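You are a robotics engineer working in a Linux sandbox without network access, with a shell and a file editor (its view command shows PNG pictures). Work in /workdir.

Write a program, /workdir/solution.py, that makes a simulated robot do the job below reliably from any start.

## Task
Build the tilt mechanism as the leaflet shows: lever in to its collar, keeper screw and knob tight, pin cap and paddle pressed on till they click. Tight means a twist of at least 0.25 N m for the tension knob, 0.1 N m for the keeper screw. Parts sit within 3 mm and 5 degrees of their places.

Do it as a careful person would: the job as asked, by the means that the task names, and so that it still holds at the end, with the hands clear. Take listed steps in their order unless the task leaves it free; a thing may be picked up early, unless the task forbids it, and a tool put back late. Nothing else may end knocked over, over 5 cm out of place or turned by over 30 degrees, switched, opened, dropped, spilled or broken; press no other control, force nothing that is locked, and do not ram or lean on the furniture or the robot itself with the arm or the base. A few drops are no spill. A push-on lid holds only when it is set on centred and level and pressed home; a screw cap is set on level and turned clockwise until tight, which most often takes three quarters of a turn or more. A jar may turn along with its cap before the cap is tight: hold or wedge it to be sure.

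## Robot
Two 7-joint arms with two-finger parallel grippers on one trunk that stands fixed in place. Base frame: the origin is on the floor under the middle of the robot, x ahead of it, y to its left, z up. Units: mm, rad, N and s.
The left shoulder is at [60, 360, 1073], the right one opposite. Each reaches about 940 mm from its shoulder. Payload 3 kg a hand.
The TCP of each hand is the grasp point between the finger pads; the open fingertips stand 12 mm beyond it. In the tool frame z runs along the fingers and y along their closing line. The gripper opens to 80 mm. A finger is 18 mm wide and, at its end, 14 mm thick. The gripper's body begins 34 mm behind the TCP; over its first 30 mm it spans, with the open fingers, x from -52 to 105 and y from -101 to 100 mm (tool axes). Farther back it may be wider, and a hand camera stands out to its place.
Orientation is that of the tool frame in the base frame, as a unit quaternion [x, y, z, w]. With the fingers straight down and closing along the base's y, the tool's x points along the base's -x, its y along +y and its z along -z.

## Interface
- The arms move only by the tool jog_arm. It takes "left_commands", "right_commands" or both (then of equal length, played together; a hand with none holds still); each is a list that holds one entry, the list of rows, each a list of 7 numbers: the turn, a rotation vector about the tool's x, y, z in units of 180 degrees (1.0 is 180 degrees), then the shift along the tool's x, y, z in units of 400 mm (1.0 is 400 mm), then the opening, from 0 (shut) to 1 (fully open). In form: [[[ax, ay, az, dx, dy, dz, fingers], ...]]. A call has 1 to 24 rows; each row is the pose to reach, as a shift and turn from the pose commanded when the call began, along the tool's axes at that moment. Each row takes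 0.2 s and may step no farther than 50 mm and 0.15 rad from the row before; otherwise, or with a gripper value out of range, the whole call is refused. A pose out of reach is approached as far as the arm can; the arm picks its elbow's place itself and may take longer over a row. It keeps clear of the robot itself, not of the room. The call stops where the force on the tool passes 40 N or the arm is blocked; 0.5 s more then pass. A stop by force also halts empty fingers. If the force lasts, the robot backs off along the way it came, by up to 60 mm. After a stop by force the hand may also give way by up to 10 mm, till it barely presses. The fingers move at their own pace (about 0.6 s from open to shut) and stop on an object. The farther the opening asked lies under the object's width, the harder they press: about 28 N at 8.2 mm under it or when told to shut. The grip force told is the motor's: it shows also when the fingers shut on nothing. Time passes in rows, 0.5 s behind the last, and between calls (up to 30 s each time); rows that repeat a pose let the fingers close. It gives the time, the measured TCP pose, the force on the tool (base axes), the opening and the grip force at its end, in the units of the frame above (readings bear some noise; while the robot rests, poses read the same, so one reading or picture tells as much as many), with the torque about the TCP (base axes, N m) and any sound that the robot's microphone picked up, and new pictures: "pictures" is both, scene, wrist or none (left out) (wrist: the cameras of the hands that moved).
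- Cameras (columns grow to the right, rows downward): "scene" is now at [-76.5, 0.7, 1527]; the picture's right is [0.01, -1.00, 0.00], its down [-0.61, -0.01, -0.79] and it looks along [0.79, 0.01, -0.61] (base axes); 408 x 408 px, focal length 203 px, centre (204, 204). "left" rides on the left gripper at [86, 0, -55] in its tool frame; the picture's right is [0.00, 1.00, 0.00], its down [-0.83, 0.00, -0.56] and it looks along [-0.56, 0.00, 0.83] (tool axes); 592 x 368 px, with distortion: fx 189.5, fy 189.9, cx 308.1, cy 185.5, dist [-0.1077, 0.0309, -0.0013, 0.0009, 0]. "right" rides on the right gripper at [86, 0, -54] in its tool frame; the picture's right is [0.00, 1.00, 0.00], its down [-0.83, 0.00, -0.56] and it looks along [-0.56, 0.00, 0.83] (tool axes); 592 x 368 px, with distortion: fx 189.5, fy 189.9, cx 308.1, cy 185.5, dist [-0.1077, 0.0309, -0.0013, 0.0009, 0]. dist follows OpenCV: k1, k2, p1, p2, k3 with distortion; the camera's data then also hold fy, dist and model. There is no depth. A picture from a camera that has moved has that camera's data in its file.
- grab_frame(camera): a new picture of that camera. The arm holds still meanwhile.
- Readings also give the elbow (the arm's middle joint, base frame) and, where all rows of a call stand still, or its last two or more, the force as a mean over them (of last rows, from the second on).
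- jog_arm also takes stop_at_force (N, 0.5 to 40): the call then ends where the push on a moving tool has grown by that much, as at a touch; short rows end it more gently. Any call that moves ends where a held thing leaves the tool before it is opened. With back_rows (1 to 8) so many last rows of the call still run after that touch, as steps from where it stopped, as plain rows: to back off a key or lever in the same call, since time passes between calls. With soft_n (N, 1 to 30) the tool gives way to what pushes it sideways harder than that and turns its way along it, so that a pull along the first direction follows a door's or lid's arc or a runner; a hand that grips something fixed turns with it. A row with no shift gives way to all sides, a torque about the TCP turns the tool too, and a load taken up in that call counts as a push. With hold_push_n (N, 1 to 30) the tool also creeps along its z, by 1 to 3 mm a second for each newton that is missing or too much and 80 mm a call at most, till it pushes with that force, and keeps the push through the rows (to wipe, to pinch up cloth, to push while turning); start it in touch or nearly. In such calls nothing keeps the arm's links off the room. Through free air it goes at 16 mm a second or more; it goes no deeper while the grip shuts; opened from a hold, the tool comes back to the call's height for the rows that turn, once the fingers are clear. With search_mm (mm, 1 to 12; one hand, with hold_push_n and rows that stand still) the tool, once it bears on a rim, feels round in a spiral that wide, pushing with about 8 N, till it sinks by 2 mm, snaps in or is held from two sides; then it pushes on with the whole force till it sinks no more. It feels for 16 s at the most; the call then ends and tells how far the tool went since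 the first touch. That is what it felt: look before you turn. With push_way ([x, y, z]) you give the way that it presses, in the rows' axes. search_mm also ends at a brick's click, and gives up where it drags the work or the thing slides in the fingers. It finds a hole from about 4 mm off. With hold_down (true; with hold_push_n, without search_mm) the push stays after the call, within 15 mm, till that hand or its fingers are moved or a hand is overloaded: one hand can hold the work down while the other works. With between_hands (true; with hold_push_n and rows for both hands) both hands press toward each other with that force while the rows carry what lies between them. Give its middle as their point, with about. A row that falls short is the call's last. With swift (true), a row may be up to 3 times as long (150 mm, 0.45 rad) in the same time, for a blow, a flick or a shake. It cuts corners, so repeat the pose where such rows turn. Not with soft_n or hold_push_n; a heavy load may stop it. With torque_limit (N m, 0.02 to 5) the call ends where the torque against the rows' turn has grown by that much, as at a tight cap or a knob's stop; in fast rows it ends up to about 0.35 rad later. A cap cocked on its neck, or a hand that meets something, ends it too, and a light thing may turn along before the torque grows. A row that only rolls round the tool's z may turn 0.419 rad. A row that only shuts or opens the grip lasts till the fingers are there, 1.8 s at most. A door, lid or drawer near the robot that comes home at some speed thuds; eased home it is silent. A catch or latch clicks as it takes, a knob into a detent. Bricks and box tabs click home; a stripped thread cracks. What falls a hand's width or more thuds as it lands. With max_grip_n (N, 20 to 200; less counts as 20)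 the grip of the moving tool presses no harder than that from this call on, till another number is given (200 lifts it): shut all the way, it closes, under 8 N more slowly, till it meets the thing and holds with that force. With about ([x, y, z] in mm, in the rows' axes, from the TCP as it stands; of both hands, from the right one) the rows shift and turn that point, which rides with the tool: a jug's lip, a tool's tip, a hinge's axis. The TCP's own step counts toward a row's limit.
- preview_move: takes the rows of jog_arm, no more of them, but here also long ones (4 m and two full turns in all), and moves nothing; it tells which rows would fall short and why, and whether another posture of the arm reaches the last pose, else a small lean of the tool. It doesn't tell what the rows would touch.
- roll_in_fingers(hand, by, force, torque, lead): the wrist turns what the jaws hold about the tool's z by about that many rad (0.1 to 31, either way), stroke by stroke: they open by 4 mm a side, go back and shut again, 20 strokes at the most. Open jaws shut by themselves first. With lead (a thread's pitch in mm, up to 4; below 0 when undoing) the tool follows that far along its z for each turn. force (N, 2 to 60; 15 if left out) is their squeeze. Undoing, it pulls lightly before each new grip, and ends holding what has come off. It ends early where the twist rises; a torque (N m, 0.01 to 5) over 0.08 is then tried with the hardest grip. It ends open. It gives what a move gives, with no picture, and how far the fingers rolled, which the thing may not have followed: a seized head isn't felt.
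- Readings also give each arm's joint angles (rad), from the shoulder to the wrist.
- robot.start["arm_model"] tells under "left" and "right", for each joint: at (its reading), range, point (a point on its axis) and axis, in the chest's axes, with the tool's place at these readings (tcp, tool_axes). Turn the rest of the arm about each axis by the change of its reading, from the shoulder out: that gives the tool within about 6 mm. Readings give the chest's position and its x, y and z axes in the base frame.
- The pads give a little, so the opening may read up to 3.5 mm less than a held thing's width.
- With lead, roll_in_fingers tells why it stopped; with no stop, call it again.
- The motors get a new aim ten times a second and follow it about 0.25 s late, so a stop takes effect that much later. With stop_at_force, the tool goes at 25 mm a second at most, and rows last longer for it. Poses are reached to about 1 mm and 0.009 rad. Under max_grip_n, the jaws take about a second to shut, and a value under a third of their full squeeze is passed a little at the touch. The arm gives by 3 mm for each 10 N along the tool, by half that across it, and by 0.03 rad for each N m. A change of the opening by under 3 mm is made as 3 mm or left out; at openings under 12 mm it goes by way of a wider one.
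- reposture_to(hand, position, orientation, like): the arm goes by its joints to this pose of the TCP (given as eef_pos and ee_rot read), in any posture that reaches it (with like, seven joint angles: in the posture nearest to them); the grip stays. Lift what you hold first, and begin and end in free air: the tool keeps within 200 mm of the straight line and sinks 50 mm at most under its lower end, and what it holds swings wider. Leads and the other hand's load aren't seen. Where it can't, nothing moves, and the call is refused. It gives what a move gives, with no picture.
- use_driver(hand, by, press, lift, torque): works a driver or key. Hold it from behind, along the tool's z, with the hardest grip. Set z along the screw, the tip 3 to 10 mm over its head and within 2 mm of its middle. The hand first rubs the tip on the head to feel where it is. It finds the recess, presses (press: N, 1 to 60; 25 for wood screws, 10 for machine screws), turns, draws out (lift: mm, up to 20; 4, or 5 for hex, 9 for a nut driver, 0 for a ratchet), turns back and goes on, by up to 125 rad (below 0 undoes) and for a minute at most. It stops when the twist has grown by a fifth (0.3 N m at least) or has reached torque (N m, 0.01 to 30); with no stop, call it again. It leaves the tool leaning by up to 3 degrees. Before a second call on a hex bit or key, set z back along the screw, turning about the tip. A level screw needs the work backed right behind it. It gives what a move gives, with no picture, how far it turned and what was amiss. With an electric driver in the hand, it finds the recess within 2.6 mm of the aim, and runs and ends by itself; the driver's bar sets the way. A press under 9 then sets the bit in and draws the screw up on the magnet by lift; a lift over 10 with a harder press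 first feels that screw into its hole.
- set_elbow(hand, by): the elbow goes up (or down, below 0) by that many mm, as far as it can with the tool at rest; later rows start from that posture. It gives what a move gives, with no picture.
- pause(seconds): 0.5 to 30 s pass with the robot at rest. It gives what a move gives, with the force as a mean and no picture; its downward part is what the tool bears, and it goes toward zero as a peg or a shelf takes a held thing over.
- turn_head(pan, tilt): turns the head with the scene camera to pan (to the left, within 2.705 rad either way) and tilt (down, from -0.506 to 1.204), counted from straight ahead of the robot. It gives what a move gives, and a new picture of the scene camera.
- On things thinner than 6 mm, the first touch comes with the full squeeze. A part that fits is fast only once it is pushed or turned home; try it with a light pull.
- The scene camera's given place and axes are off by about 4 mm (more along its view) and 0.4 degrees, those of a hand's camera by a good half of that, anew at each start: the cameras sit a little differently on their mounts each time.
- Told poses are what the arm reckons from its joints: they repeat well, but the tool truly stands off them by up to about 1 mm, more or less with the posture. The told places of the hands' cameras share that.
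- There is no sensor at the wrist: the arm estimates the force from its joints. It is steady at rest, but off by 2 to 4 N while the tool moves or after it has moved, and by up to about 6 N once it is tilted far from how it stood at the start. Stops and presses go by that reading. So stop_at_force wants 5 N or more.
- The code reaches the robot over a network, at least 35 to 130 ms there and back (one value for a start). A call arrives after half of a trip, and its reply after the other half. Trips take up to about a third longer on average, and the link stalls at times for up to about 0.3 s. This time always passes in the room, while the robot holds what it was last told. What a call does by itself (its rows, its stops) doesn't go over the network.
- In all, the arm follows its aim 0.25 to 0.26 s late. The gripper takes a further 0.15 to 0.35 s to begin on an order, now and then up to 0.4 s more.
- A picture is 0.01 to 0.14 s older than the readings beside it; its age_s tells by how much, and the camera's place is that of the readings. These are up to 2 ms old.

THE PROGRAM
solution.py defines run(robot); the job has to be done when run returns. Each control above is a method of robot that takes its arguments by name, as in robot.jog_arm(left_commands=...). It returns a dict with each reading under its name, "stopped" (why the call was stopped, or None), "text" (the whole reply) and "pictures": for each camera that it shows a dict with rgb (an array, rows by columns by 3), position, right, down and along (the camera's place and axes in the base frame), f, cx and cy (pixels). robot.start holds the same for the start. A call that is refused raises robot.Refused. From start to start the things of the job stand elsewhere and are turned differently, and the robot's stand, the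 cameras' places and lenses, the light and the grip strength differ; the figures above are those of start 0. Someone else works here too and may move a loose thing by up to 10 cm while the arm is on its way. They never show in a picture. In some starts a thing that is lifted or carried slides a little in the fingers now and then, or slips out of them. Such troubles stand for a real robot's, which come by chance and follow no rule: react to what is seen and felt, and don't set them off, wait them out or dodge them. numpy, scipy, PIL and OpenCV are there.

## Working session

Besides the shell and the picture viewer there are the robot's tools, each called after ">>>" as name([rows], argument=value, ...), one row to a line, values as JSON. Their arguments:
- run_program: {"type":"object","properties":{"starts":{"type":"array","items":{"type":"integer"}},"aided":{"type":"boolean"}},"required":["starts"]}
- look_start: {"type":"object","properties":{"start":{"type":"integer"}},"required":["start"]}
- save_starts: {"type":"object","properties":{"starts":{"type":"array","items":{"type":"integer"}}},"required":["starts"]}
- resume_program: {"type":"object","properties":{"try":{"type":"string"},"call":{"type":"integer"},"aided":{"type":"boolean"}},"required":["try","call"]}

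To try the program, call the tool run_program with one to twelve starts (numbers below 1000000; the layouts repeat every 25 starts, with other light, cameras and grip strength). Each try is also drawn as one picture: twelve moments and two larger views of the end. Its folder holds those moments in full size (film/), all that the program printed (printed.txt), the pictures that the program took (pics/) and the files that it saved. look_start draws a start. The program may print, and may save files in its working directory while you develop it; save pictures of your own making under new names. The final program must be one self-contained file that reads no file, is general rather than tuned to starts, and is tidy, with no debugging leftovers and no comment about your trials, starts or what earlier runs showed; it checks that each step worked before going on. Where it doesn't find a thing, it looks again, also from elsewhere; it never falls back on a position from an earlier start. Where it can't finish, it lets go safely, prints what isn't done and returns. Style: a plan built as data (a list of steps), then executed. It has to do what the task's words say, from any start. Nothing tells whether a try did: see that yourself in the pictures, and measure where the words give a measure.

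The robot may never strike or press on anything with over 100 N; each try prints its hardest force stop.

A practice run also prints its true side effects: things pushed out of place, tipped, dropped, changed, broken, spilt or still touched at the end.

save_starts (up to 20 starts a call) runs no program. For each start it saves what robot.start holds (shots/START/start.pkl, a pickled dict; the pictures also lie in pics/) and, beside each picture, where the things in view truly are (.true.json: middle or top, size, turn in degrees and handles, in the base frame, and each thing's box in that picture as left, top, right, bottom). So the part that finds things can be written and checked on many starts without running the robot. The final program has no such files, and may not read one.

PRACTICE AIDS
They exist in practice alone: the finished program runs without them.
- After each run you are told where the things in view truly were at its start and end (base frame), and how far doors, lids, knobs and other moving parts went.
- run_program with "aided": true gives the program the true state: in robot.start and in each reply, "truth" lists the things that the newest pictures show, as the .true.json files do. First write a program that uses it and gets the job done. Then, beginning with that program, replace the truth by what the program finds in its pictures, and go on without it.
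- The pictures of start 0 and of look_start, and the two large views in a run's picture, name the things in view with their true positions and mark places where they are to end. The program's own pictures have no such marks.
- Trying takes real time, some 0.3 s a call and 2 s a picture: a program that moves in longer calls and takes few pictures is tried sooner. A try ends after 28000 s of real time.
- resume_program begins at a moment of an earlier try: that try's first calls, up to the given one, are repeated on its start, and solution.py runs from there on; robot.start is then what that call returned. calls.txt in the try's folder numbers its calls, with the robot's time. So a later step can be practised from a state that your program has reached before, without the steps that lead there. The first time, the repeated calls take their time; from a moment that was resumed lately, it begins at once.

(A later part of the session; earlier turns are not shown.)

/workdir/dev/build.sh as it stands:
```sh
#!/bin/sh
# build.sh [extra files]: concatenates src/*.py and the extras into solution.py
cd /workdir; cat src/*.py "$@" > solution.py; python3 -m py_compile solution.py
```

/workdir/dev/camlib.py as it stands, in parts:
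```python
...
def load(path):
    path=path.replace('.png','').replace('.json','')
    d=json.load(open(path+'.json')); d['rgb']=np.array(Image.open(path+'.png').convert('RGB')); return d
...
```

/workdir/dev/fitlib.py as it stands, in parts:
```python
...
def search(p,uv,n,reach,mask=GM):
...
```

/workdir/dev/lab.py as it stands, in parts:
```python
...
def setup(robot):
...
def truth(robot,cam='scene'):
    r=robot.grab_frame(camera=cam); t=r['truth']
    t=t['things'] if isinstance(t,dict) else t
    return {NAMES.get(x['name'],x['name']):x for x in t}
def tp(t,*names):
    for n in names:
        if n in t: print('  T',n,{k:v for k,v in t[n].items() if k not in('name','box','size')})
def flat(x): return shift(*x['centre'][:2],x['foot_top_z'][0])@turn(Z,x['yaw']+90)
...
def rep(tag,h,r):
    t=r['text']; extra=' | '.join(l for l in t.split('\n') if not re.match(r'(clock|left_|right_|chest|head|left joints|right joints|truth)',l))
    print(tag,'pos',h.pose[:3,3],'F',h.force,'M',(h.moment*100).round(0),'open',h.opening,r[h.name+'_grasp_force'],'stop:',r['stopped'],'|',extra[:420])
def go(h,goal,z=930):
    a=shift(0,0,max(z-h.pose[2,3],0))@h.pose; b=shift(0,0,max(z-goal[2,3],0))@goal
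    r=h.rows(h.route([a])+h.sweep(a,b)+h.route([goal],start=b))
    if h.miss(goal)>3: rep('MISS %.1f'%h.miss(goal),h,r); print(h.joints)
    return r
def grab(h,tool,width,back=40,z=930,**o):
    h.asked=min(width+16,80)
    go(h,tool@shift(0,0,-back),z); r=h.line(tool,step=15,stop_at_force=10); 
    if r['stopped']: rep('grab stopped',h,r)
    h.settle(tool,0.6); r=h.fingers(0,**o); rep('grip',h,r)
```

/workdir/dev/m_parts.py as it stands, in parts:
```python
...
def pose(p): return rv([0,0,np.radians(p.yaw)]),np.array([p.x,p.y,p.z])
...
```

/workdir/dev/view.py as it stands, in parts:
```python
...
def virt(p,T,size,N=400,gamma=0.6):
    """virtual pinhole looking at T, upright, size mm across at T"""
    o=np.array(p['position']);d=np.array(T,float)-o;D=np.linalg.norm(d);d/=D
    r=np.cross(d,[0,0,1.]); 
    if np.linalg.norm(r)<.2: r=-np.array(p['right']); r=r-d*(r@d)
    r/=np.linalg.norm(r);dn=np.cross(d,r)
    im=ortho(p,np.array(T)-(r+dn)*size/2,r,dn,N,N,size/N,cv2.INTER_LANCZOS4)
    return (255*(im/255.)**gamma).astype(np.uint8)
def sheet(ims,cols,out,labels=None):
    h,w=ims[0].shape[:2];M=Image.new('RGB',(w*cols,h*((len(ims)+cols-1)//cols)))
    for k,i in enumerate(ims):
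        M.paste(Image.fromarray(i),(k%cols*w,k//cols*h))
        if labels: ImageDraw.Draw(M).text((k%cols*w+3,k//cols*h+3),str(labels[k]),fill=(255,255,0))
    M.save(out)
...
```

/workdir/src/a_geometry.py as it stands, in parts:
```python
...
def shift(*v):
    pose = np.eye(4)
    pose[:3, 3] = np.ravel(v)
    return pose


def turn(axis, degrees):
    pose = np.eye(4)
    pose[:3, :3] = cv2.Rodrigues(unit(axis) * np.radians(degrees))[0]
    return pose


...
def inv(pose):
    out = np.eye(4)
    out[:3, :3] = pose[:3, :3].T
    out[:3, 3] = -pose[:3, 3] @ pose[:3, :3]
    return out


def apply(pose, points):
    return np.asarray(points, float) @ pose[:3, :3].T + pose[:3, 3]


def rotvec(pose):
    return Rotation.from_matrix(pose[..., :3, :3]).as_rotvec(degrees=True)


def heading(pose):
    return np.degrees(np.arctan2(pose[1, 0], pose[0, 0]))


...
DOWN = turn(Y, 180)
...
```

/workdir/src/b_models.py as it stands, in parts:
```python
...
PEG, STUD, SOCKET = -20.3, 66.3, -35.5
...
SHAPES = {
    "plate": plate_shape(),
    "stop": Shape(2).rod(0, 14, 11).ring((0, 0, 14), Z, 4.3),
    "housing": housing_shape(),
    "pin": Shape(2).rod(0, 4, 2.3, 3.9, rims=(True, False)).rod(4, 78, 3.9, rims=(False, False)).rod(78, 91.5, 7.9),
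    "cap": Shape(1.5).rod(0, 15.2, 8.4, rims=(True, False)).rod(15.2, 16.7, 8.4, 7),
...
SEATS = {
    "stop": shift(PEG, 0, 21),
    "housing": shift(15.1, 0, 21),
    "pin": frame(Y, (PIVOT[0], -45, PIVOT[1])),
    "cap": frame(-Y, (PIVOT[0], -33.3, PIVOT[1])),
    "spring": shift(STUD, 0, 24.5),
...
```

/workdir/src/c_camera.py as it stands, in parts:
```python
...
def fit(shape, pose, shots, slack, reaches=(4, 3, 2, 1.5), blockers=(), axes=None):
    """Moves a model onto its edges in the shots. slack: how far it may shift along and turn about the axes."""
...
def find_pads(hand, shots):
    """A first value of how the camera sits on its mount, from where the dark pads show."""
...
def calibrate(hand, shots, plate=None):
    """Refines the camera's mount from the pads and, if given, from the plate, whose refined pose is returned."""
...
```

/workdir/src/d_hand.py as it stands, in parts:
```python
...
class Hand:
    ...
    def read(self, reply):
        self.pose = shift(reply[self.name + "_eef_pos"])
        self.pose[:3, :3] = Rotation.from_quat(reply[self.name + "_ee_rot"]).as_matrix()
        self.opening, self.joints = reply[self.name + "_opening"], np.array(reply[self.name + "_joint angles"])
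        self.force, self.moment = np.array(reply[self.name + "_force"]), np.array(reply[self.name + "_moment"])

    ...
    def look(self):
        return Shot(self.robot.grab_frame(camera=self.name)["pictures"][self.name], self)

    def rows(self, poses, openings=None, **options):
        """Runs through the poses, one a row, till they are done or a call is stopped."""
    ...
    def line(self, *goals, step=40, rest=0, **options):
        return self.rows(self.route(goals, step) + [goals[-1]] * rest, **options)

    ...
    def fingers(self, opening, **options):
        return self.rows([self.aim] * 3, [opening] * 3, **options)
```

View /workdir/tmp/a.png

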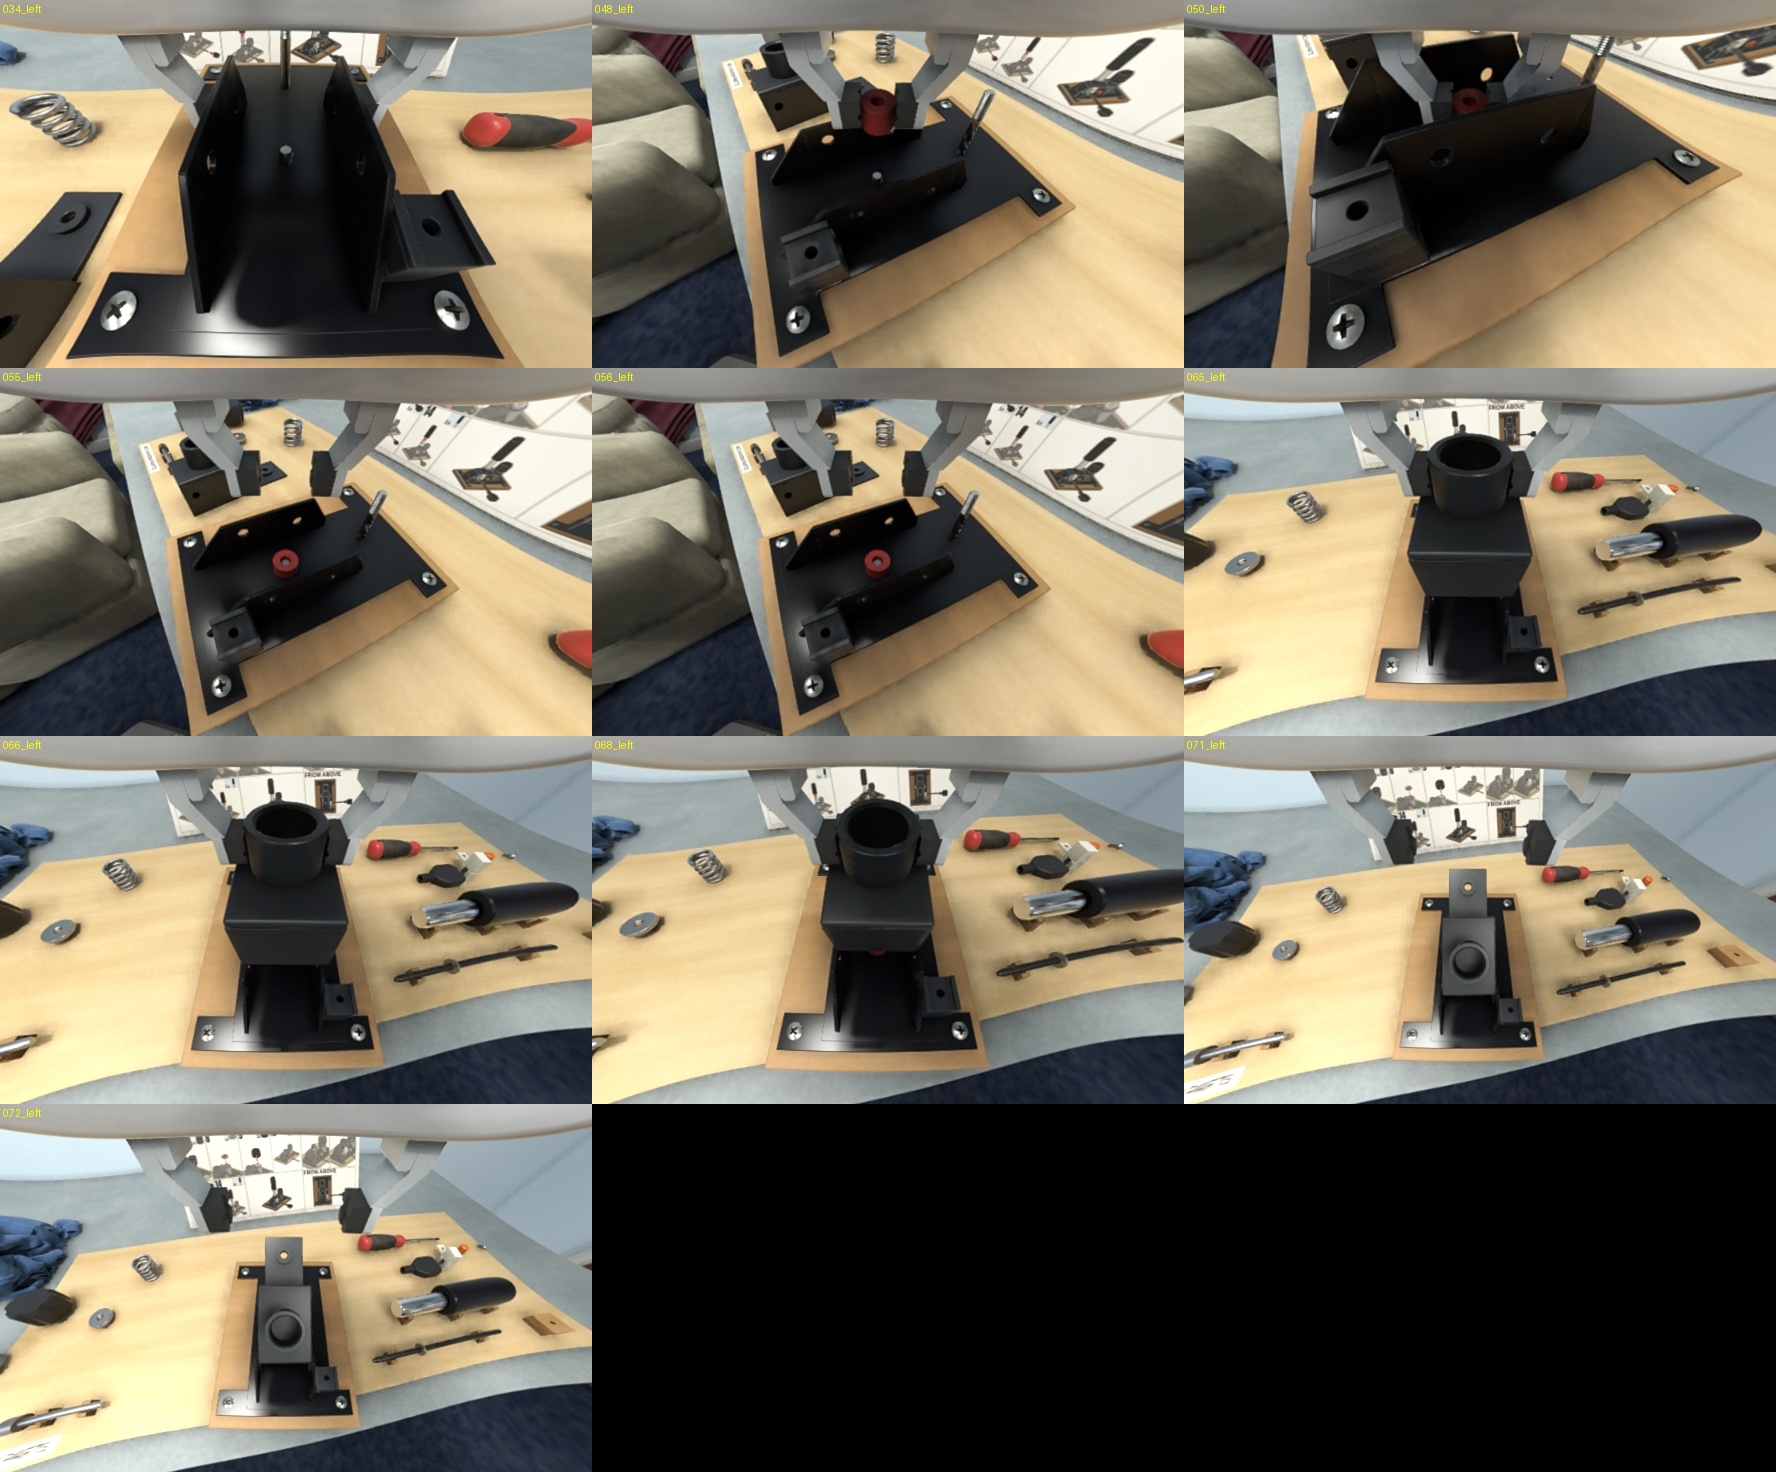

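```bash
cd /workdir
sed -n 44,62p runs/008_start19/calls.txt
cat > tmp/z.py <<'E'
import sys; sys.path.insert(0,'/workdir/dev')
from view import *
ims=[]
P='runs/008_start19/pics/'
ims.append(virt(load(P+'034_left'),(856,140,835),50,500))
ims.append(virt(load(P+'048_left'),(755,118.5,820),50,500))
ims.append(virt(load(P+'050_left'),(755,118.5,815),50,500))
ims.append(virt(load(P+'034_left'),(714,95,827),50,500))
ims.append(virt(load(P+'034_left'),(746,300,752),50,500))
ims.append(virt(load('runs/005_start19/pics/032_left'),(746,300,752),50,500))
ims.append(virt(load(P+'050_left'),(607,99,807),50,500))
ims.append(virt(load(P+'048_left'),(670,133,840),60,500))
sheet(ims,4,'tmp/a.png')
E
python3 tmp/z.py
```

```text
44 53.5 s jog_arm
45 54.5 s jog_arm
46 54.5 s grab_frame
47 54.6 s grab_frame
48 54.7 s grab_frame
49 57.6 s jog_arm
50 59.8 s jog_arm
51 60.8 s jog_arm
52 62.5 s jog_arm
53 64.9 s jog_arm
54 64.9 s grab_frame
55 65.0 s grab_frame
56 66.8 s jog_arm
57 66.8 s grab_frame
58 68.4 s jog_arm
59 69.3 s jog_arm
60 69.4 s grab_frame
61 69.5 s grab_frame
```

View /workdir/tmp/a.png

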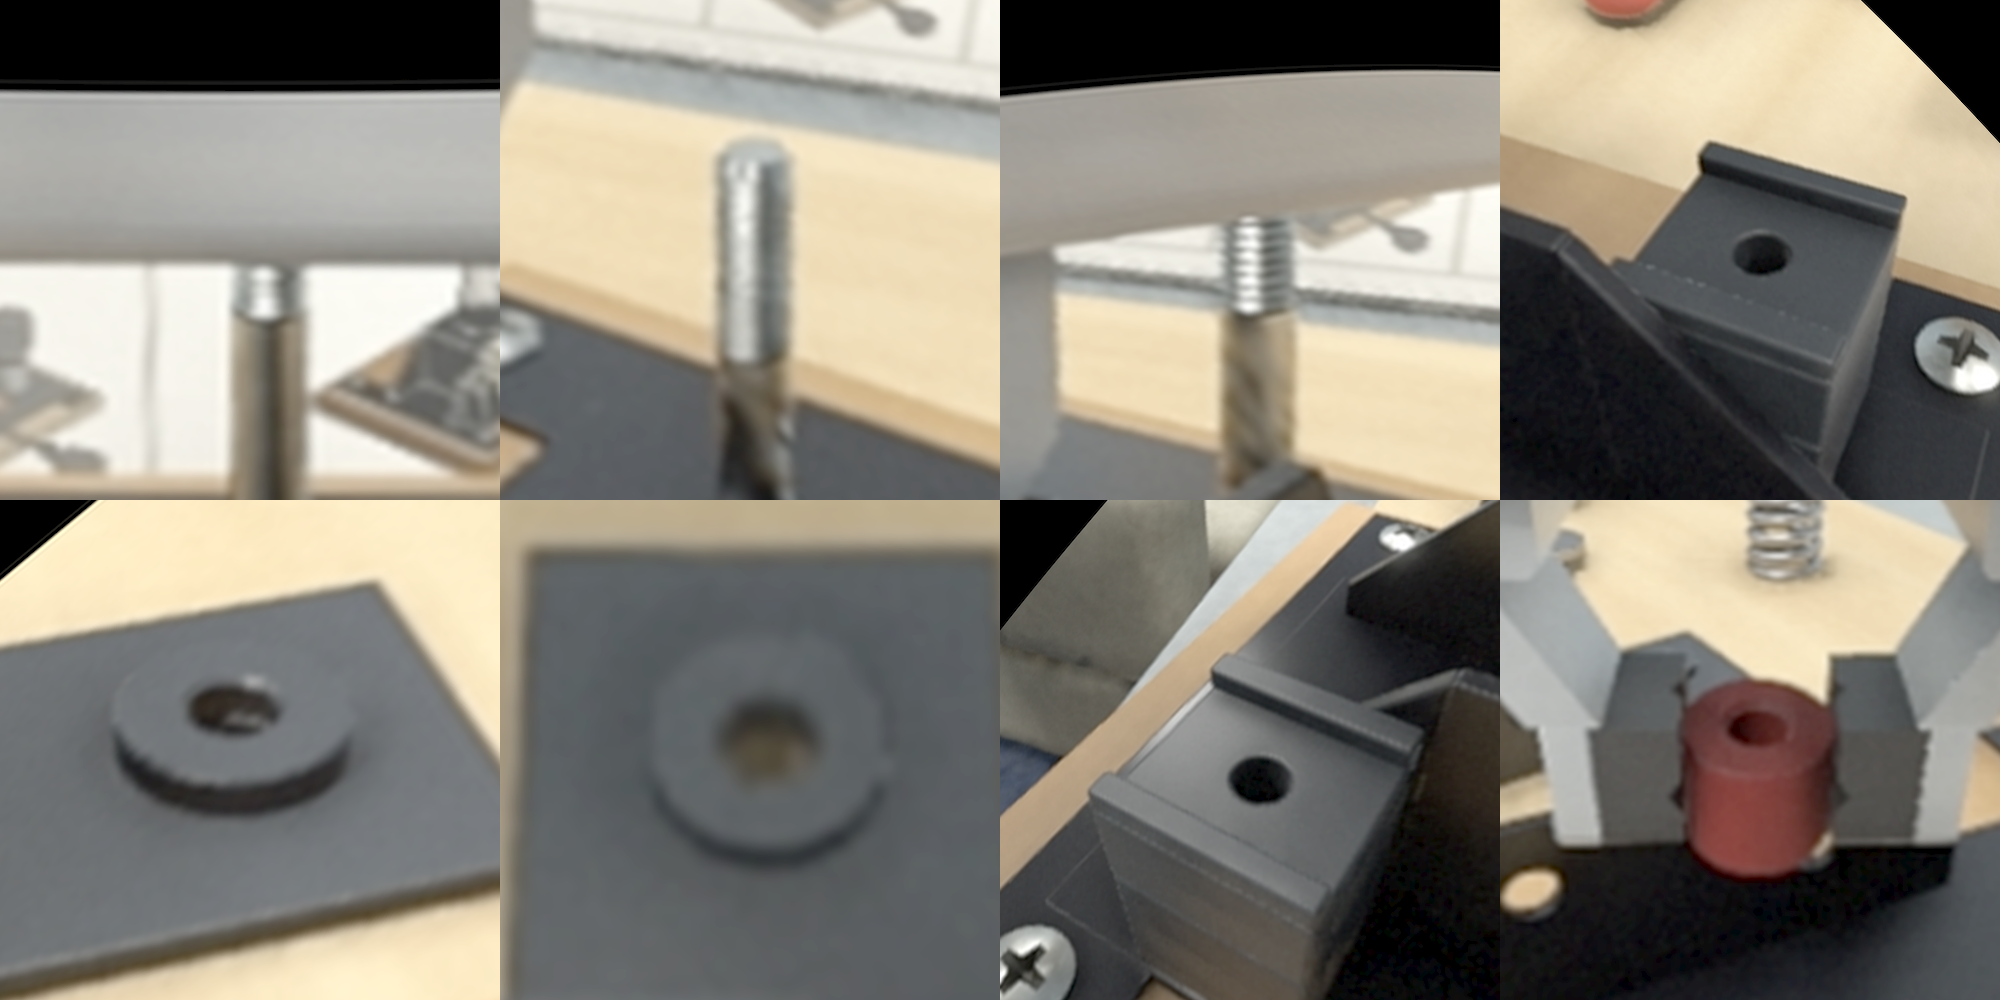

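```bash
cd /workdir && cat >> dev/lab.py <<'E'
def START(): return int(re.search(r'start(\d+)',os.getcwd()).group(1))
def mounts(L,R,save=False):
    f=f'/workdir/tmp/mount{START()}.pkl'
    if save: pickle.dump((L.mount,R.mount),open(f,'wb'))
    else: L.mount,R.mount=pickle.load(open(f,'rb'))
def view(h,target,az,el,dist):
    tool=turn(Z,az)@turn(Y,el-56)@DOWN; cam=tool@h.lens
    return shift(np.array(target)-cam[:3,2]*dist-cam[:3,3])@tool
def show(tag,f,ref=None):
    p=f.pose if ref is None else inv(ref)@f.pose
    print('  fit',tag,p[:3,3].round(2).tolist(),rotvec(p).round(2).tolist(),'sup %.2f n %d'%(f.support,f.count))
def seeplate(shots,P,on=(),extra=(),slack=(3,3,3,0,0,1.5)):
    f=fit(SHAPES['plate'],P,shots,slack,axes=P,blockers=[(SHAPES[n],P@SEATS[n]) for n in on]+list(extra)); show('plate',f)
    return f.pose
def park(h): go(h,shift(480,420*h.side,1050)@DOWN)
E
cat > dev/exp3.py <<'E'

def run(robot):
    L,R=setup(robot)
    t=truth(robot); P=flat(t['plate'])
    for h in (L,R):
        h.asked=80; shots=[]
        for az,el in ((0,56),(-45,50),(45,50)):
            go(h,view(h,apply(P,(0,0,30)),az,el,190)); shots.append(h.look())
        find_pads(h,shots); calibrate(h,shots); print('pads',h.mount.round(2).tolist()); p=calibrate(h,shots,P); print(h.mount.round(2).tolist(),p[:3,3],heading(p))
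        for s in shots: seeplate([s],P)
        h.asked=0
        for spot in ([(620,330),(800,280)] if h is L else [(700,-20)]):
            g=shift(*spot,761)@DOWN
            go(h,shift(0,0,6)@g); out=[]
            for dz in (3,2,1,0.5,0,-0.5,-1,-1.5,-2,-3,-4):
                h.rows([shift(0,0,dz)@g]); out.append((dz,round(float(h.pose[2,3]-761),1),float(h.force[2])))
            print(out); h.line(shift(0,0,30)@g)
        if h is L: park(L)
    park(R); mounts(L,R,True)
    H=flat(t['housing'])
    G=shift(SOCKET,0,66)@turn(Z,90)@DOWN
    L.asked=60; go(L,shift(0,0,60)@H@G); s=L.look()
    f=fit(SHAPES['housing'],H,[s],(3,3,3,0,0,2),axes=H); show('housing',f,H)
    grab(L,H@G,39)
    goal=P@SEATS['housing']@G
    go(L,shift(0,0,66)@goal); s=L.look()
    Hh=L.pose@inv(G)
    f=fit(SHAPES['housing'],Hh,[s],(2,2,2,1,1,2),axes=Hh); show('held',f,Hh); tp(truth(robot,'left'),'housing')
    Pv=seeplate([s],P,extra=[(SHAPES['housing'],f.pose)])
    seat=shift(0,0,749-Pv[2,3])@Pv@SEATS['housing']
    goal=seat@inv(f.pose)@L.pose; print(goal[:3,3])
    L.line(shift(0,0,66)@goal,rest=1)
    r=L.line(shift(0,0,-3)@goal,step=5,stop_at_force=6); rep('seat %s'%goal[:3,3],L,r)
    L.look(); L.fingers(60); L.line(shift(0,0,80)@L.aim); s=L.look()
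    t=truth(robot,'left'); tp(t,'housing','plate'); print(apply(P@SEATS['housing'],(0,0,38.5)))
    Pv=seeplate([s],P,['housing']); H=Pv@SEATS['housing']
    show('seated',fit(SHAPES['housing'],H,[s],(2,2,2,2,2,2),axes=H,blockers=[(SHAPES['plate'],Pv)]),H)
E
dev/build.sh dev/lab.py dev/exp3.py
```

```text
(no output)
```

>>> resume_program(try="008_start19", call=48, aided=true)

```text
start 19: the program crashed; ended at 69 s after 10 calls; force stops 2, the hardest at 144 N; side effects: tilt rocker is still touched; picture: runs/009_start19/film.png
truly, at the start (base frame, mm): mechanism plate middle [790.0, 140.0, 790.0], turned -90.0 degrees; rubber stop middle [664.0, 470.0, 756.0], turned -90.0 degrees; rocker housing middle [695.0, 300.0, 787.0], turned -90.0 degrees; pivot pin middle [626.0, 421.0, 763.0], turned -180.0 degrees; tension spring middle [841.0, 361.0, 769.0], turned -8.0 degrees; spring sleeve middle [701.0, 560.0, 765.0], turned 137.0 degrees; spring washer middle [755.0, 425.0, 758.0], turned -90.0 degrees; height lever middle [621.0, -90.0, 763.0], turned -180.0 degrees; lever keeper middle [779.0, -214.0, 769.0], turned 77.0 degrees; short gas lift middle [682.0, -140.0, 777.0], turned 0.0 degrees; pin cap middle [795.0, -282.0, 757.0], turned 83.0 degrees; tension knob middle [784.0, 514.0, 770.0], turned -113.0 degrees; height paddle middle [763.0, -149.0, 757.0], turned 94.0 degrees; cross screwdriver middle [835.0, -150.0, 764.0], turned -90.0 degrees
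truly, at the end (base frame, mm): mechanism plate middle [690.0, 130.0, 790.0], turned -100.0 degrees; rubber stop middle [671.0, 134.0, 777.0], turned -33.0 degrees; rocker housing middle [701.0, 298.0, 787.0], turned -90.0 degrees; pivot pin middle [626.0, 421.0, 763.0], turned -180.0 degrees; tension spring middle [841.0, 361.0, 769.0], turned -8.0 degrees; spring sleeve middle [701.0, 560.0, 765.0], turned 137.0 degrees; spring washer middle [755.0, 425.0, 758.0], turned -90.0 degrees; height lever middle [621.0, -90.0, 763.0], turned 180.0 degrees; lever keeper middle [779.0, -214.0, 769.0], turned 77.0 degrees; short gas lift middle [682.0, -140.0, 777.0], turned 0.0 degrees; pin cap middle [795.0, -282.0, 757.0], turned 83.0 degrees; tension knob middle [784.0, 514.0, 770.0], turned -113.0 degrees; height paddle middle [763.0, -149.0, 757.0], turned 99.0 degrees; mechanism parts board middle [760.0, 100.0, 757.0], turned -90.0 degrees
pads [1.67, 0.5, 1.43, -0.01, -0.02, -0.12]
[1.86, 0.79, 1.21, 0.21, -0.11, -0.1] [690.  130.6 747.4] -9.963256392409763
  fit plate [690.06, 130.54, 747.44] [-0.0, 0.0, -9.99] sup 0.58 n 849
  fit plate [690.19, 129.84, 746.91] [0.0, 0.0, -9.84] sup 0.49 n 829
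  fit plate [689.77, 131.11, 747.42] [-0.0, 0.0, -9.98] sup 0.52 n 867
MISS 46.0 pos [627.6 329.3 812.4] F [-0.3 -0.7  4.9] M [  8. -12.  -1.] open 0.8 0.2 stop: stopped in row 14 (left hand): the force on the tool passed its limit at 144 N (the readings are from after the stop); the commanded pose is now the measured one | stops so far: 1, the hardest at 144 N | stopped in row 14 (left hand): the force on the tool passed its limit at 144 N (the readings are from after the stop); the commanded pose is now the measured one
[-0.   0.5  0.1  2.2 -0.1  0.5  0.1]
Traceback (most recent call last):
  File "solution.py", line 700, in run
    h.rows([shift(0,0,dz)@g]); out.append((dz,round(float(h.pose[2,3]-761),1),float(h.force[2])))
    ~~~~~~^^^^^^^^^^^^^^^^^^^
  File "solution.py", line 581, in rows
    reply = self.call("jog_arm", **{self.name + "_commands": [np.array(rows).tolist()]}, **options)
  File "solution.py", line 558, in call
    reply = getattr(self.robot, control)(**arguments)
Refused: row 1 steps farther than a row can; nothing moved
```

```bash
cd /workdir
python3 - <<'E'
s=open('/workdir/dev/exp3.py').read()
s=s.replace("[(620,330),(800,280)] if h is L else [(700,-20)]","[(700,380),(800,270)] if h is L else [(780,-30)]")
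open('/workdir/dev/exp3.py','w').write(s)
E
dev/build.sh dev/lab.py dev/exp3.py
```

```text
(no output)
```

>>> resume_program(try="008_start19", call=48, aided=true)

```text
start 19: the program ran to its end; ended at 142 s after 70 calls; force stops 1, the hardest at 49 N; side effects: none; picture: runs/010_start19/film.png
truly, at the start (base frame, mm): mechanism plate middle [790.0, 140.0, 790.0], turned -90.0 degrees; rubber stop middle [664.0, 470.0, 756.0], turned -90.0 degrees; rocker housing middle [695.0, 300.0, 787.0], turned -90.0 degrees; pivot pin middle [626.0, 421.0, 763.0], turned -180.0 degrees; tension spring middle [841.0, 361.0, 769.0], turned -8.0 degrees; spring sleeve middle [701.0, 560.0, 765.0], turned 137.0 degrees; spring washer middle [755.0, 425.0, 758.0], turned -90.0 degrees; height lever middle [621.0, -90.0, 763.0], turned -180.0 degrees; lever keeper middle [779.0, -214.0, 769.0], turned 77.0 degrees; short gas lift middle [682.0, -140.0, 777.0], turned 0.0 degrees; pin cap middle [795.0, -282.0, 757.0], turned 83.0 degrees; tension knob middle [784.0, 514.0, 770.0], turned -113.0 degrees; height paddle middle [763.0, -149.0, 757.0], turned 94.0 degrees; cross screwdriver middle [835.0, -150.0, 764.0], turned -90.0 degrees
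truly, at the end (base frame, mm): mechanism plate middle [690.0, 130.0, 790.0], turned -100.0 degrees; rocker housing middle [704.0, 128.0, 808.0], turned -100.0 degrees; pivot pin middle [626.0, 421.0, 763.0], turned -180.0 degrees; tension spring middle [841.0, 361.0, 769.0], turned -8.0 degrees; spring sleeve middle [701.0, 560.0, 765.0], turned 137.0 degrees; spring washer middle [755.0, 425.0, 758.0], turned -90.0 degrees; height lever middle [621.0, -90.0, 763.0], turned 180.0 degrees; lever keeper middle [779.0, -214.0, 769.0], turned 77.0 degrees; short gas lift middle [681.0, -140.0, 777.0], turned 0.0 degrees; pin cap middle [795.0, -282.0, 757.0], turned 83.0 degrees; tension knob middle [784.0, 514.0, 770.0], turned -113.0 degrees; height paddle middle [763.0, -149.0, 757.0], turned 87.0 degrees; mechanism parts board middle [760.0, 100.0, 757.0], turned -90.0 degrees; cross screwdriver middle [835.0, -150.0, 764.0], turned -90.0 degrees; leaflet middle [1076.0, 97.0, 873.0], turned -88.0 degrees
53, 0.44, 1.47, 0.0, 0.02, -0.16]
[1.79, 0.71, 1.26, 0.2, -0.11, -0.15] [690.  130.6 747.5] -9.922674218944154
  fit plate [689.98, 130.52, 747.37] [-0.0, 0.0, -9.94] sup 0.59 n 849
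  fit plate [690.23, 129.86, 747.19] [0.0, 0.0, -9.78] sup 0.49 n 829
  fit plate [689.86, 130.93, 747.26] [-0.0, 0.0, -9.9] sup 0.53 n 898
[(3, 4.5, 3.7), (2, 4.3, 5.8), (1, 4.2, 7.7), (0.5, 4.2, 7.8), (0, 4.1, 9.3), (-0.5, 4.1, 9.2), (-1, 4.0, 10.8), (-1.5, 4.3, 20.8), (-2, 4.2, 31.6), (-3, 3.3, 0.1), (-4, 4.8, 13.9)]
[(3, 3.3, 0.1), (2, 2.2, -0.1), (1, 1.1, -1.3), (0.5, 0.7, -0.5), (0, 0.7, -1.3), (-0.5, 0.7, 1.2), (-1, 0.7, 1.2), (-1.5, 0.7, 3.3), (-2, 0.7, 3.1), (-3, 0.7, 5.2), (-4, 0.7, 6.8)]
pads [-2.6, 0.92, -2.59, -0.09, -0.01, 0.25]
[-2.77, 0.65, -2.48, -0.25, 0.07, 0.24] [690.5 130.5 747.5] -9.684448499253854
  fit plate [690.34, 130.33, 747.4] [-0.0, 0.0, -9.76] sup 0.58 n 841
  fit plate [690.51, 130.69, 747.86] [0.0, -0.0, -9.68] sup 0.48 n 833
  fit plate [690.76, 130.59, 747.44] [-0.0, 0.0, -9.75] sup 0.56 n 867
[(3, 3.3, 0.0), (2, 2.3, 0.2), (1, 1.0, 0.0), (0.5, 1.3, 0.0), (0, 0.5, 0.7), (-0.5, 0.5, 2.1), (-1, 0.5, 2.5), (-1.5, 0.5, 4.5), (-2, 0.5, 4.4), (-3, 0.5, 6.4), (-4, 0.5, 8.4)]
  fit housing [-0.84, -0.15, -1.23] [0.0, -0.0, -0.2] sup 0.54 n 345
grip pos [659.4 301.  815. ] F [-0.7  2.1  1.6] M [-42. -36.  -7.] open 39.0 42.8 stop: None | stops so far: 1, the hardest at 49 N
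  fit held [-0.95, -0.28, -1.14] [-0.73, -0.11, -0.37] sup 0.33 n 310
  T housing {'centre': [704.0, 127.0, 875.0], 'yaw': -100.0, 'tilt': 0, 'foot_top_z': [836.0, 914.0]}
  fit plate [689.8, 130.91, 747.31] [-0.0, 0.0, -9.88] sup 0.51 n 483
[670.6 133.4 837.2]
seat [670.6 133.4 837.2] pos [670.  134.  836.5] F [ 1.   0.3 -2.9] M [-11.   9. -14.] open 39.0 43.0 stop: stopped in row 14 (left hand): the force on the tool changed by as much as was asked; the commanded pose now lies on the row's line, as far along as the tool got | stops so far: 1, the hardest at 49 N | stopped in row 14 (left hand): the force on the tool changed by as much as was asked; the commanded pose now lies on the row's line, as far along as the tool got
  T housing {'centre': [704.0, 128.0, 808.0], 'yaw': -100.0, 'tilt': 0, 'foot_top_z': [770.0, 847.0]}
  T plate {'centre': [690.0, 130.0, 790.0], 'yaw': -100.0, 'tilt': 0, 'foot_top_z': [749.0, 831.0]}
[704.9 127.4 808.5]
  fit plate [690.19, 130.45, 747.06] [-0.0, -0.0, -9.84] sup 0.62 n 698
  fit seated [-0.19, -0.3, 0.28] [-0.13, -0.44, -0.13] sup 0.48 n 242
```

```bash
cd /workdir; cat runs/010*/printed.txt | cut -c1-400
```

```text
pads [1.53, 0.44, 1.47, 0.0, 0.02, -0.16]
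[1.79, 0.71, 1.26, 0.2, -0.11, -0.15] [690.  130.6 747.5] -9.922674218944154
  fit plate [689.98, 130.52, 747.37] [-0.0, 0.0, -9.94] sup 0.59 n 849
  fit plate [690.23, 129.86, 747.19] [0.0, 0.0, -9.78] sup 0.49 n 829
  fit plate [689.86, 130.93, 747.26] [-0.0, 0.0, -9.9] sup 0.53 n 898
[(3, 4.5, 3.7), (2, 4.3, 5.8), (1, 4.2, 7.7), (0.5, 4.2, 7.8), (0, 4.1, 9.3), (-0.5, 4.1, 9.2), (-1, 4.0, 10.8), (-1.5, 4.3, 20.8), (-2, 4.2, 31.6), (-3, 3.3, 0.1), (-4, 4.8, 13.9)]
[(3, 3.3, 0.1), (2, 2.2, -0.1), (1, 1.1, -1.3), (0.5, 0.7, -0.5), (0, 0.7, -1.3), (-0.5, 0.7, 1.2), (-1, 0.7, 1.2), (-1.5, 0.7, 3.3), (-2, 0.7, 3.1), (-3, 0.7, 5.2), (-4, 0.7, 6.8)]
pads [-2.6, 0.92, -2.59, -0.09, -0.01, 0.25]
[-2.77, 0.65, -2.48, -0.25, 0.07, 0.24] [690.5 130.5 747.5] -9.684448499253854
  fit plate [690.34, 130.33, 747.4] [-0.0, 0.0, -9.76] sup 0.58 n 841
  fit plate [690.51, 130.69, 747.86] [0.0, -0.0, -9.68] sup 0.48 n 833
  fit plate [690.76, 130.59, 747.44] [-0.0, 0.0, -9.75] sup 0.56 n 867
[(3, 3.3, 0.0), (2, 2.3, 0.2), (1, 1.0, 0.0), (0.5, 1.3, 0.0), (0, 0.5, 0.7), (-0.5, 0.5, 2.1), (-1, 0.5, 2.5), (-1.5, 0.5, 4.5), (-2, 0.5, 4.4), (-3, 0.5, 6.4), (-4, 0.5, 8.4)]
  fit housing [-0.84, -0.15, -1.23] [0.0, -0.0, -0.2] sup 0.54 n 345
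grip pos [659.4 301.  815. ] F [-0.7  2.1  1.6] M [-42. -36.  -7.] open 39.0 42.8 stop: None | stops so far: 1, the hardest at 49 N
  fit held [-0.95, -0.28, -1.14] [-0.73, -0.11, -0.37] sup 0.33 n 310
  T housing {'centre': [704.0, 127.0, 875.0], 'yaw': -100.0, 'tilt': 0, 'foot_top_z': [836.0, 914.0]}
  fit plate [689.8, 130.91, 747.31] [-0.0, 0.0, -9.88] sup 0.51 n 483
[670.6 133.4 837.2]
seat [670.6 133.4 837.2] pos [670.  134.  836.5] F [ 1.   0.3 -2.9] M [-11.   9. -14.] open 39.0 43.0 stop: stopped in row 14 (left hand): the force on the tool changed by as much as was asked; the commanded pose now lies on the row's line, as far along as the tool got | stops so far: 1, the hardest at 49 N | stopped in row 14 (left hand): the force on the tool changed by as much as was asked; the
  T housing {'centre': [704.0, 128.0, 808.0], 'yaw': -100.0, 'tilt': 0, 'foot_top_z': [770.0, 847.0]}
  T plate {'centre': [690.0, 130.0, 790.0], 'yaw': -100.0, 'tilt': 0, 'foot_top_z': [749.0, 831.0]}
[704.9 127.4 808.5]
  fit plate [690.19, 130.45, 747.06] [-0.0, -0.0, -9.84] sup 0.62 n 698
  fit seated [-0.19, -0.3, 0.28] [-0.13, -0.44, -0.13] sup 0.48 n 242
```

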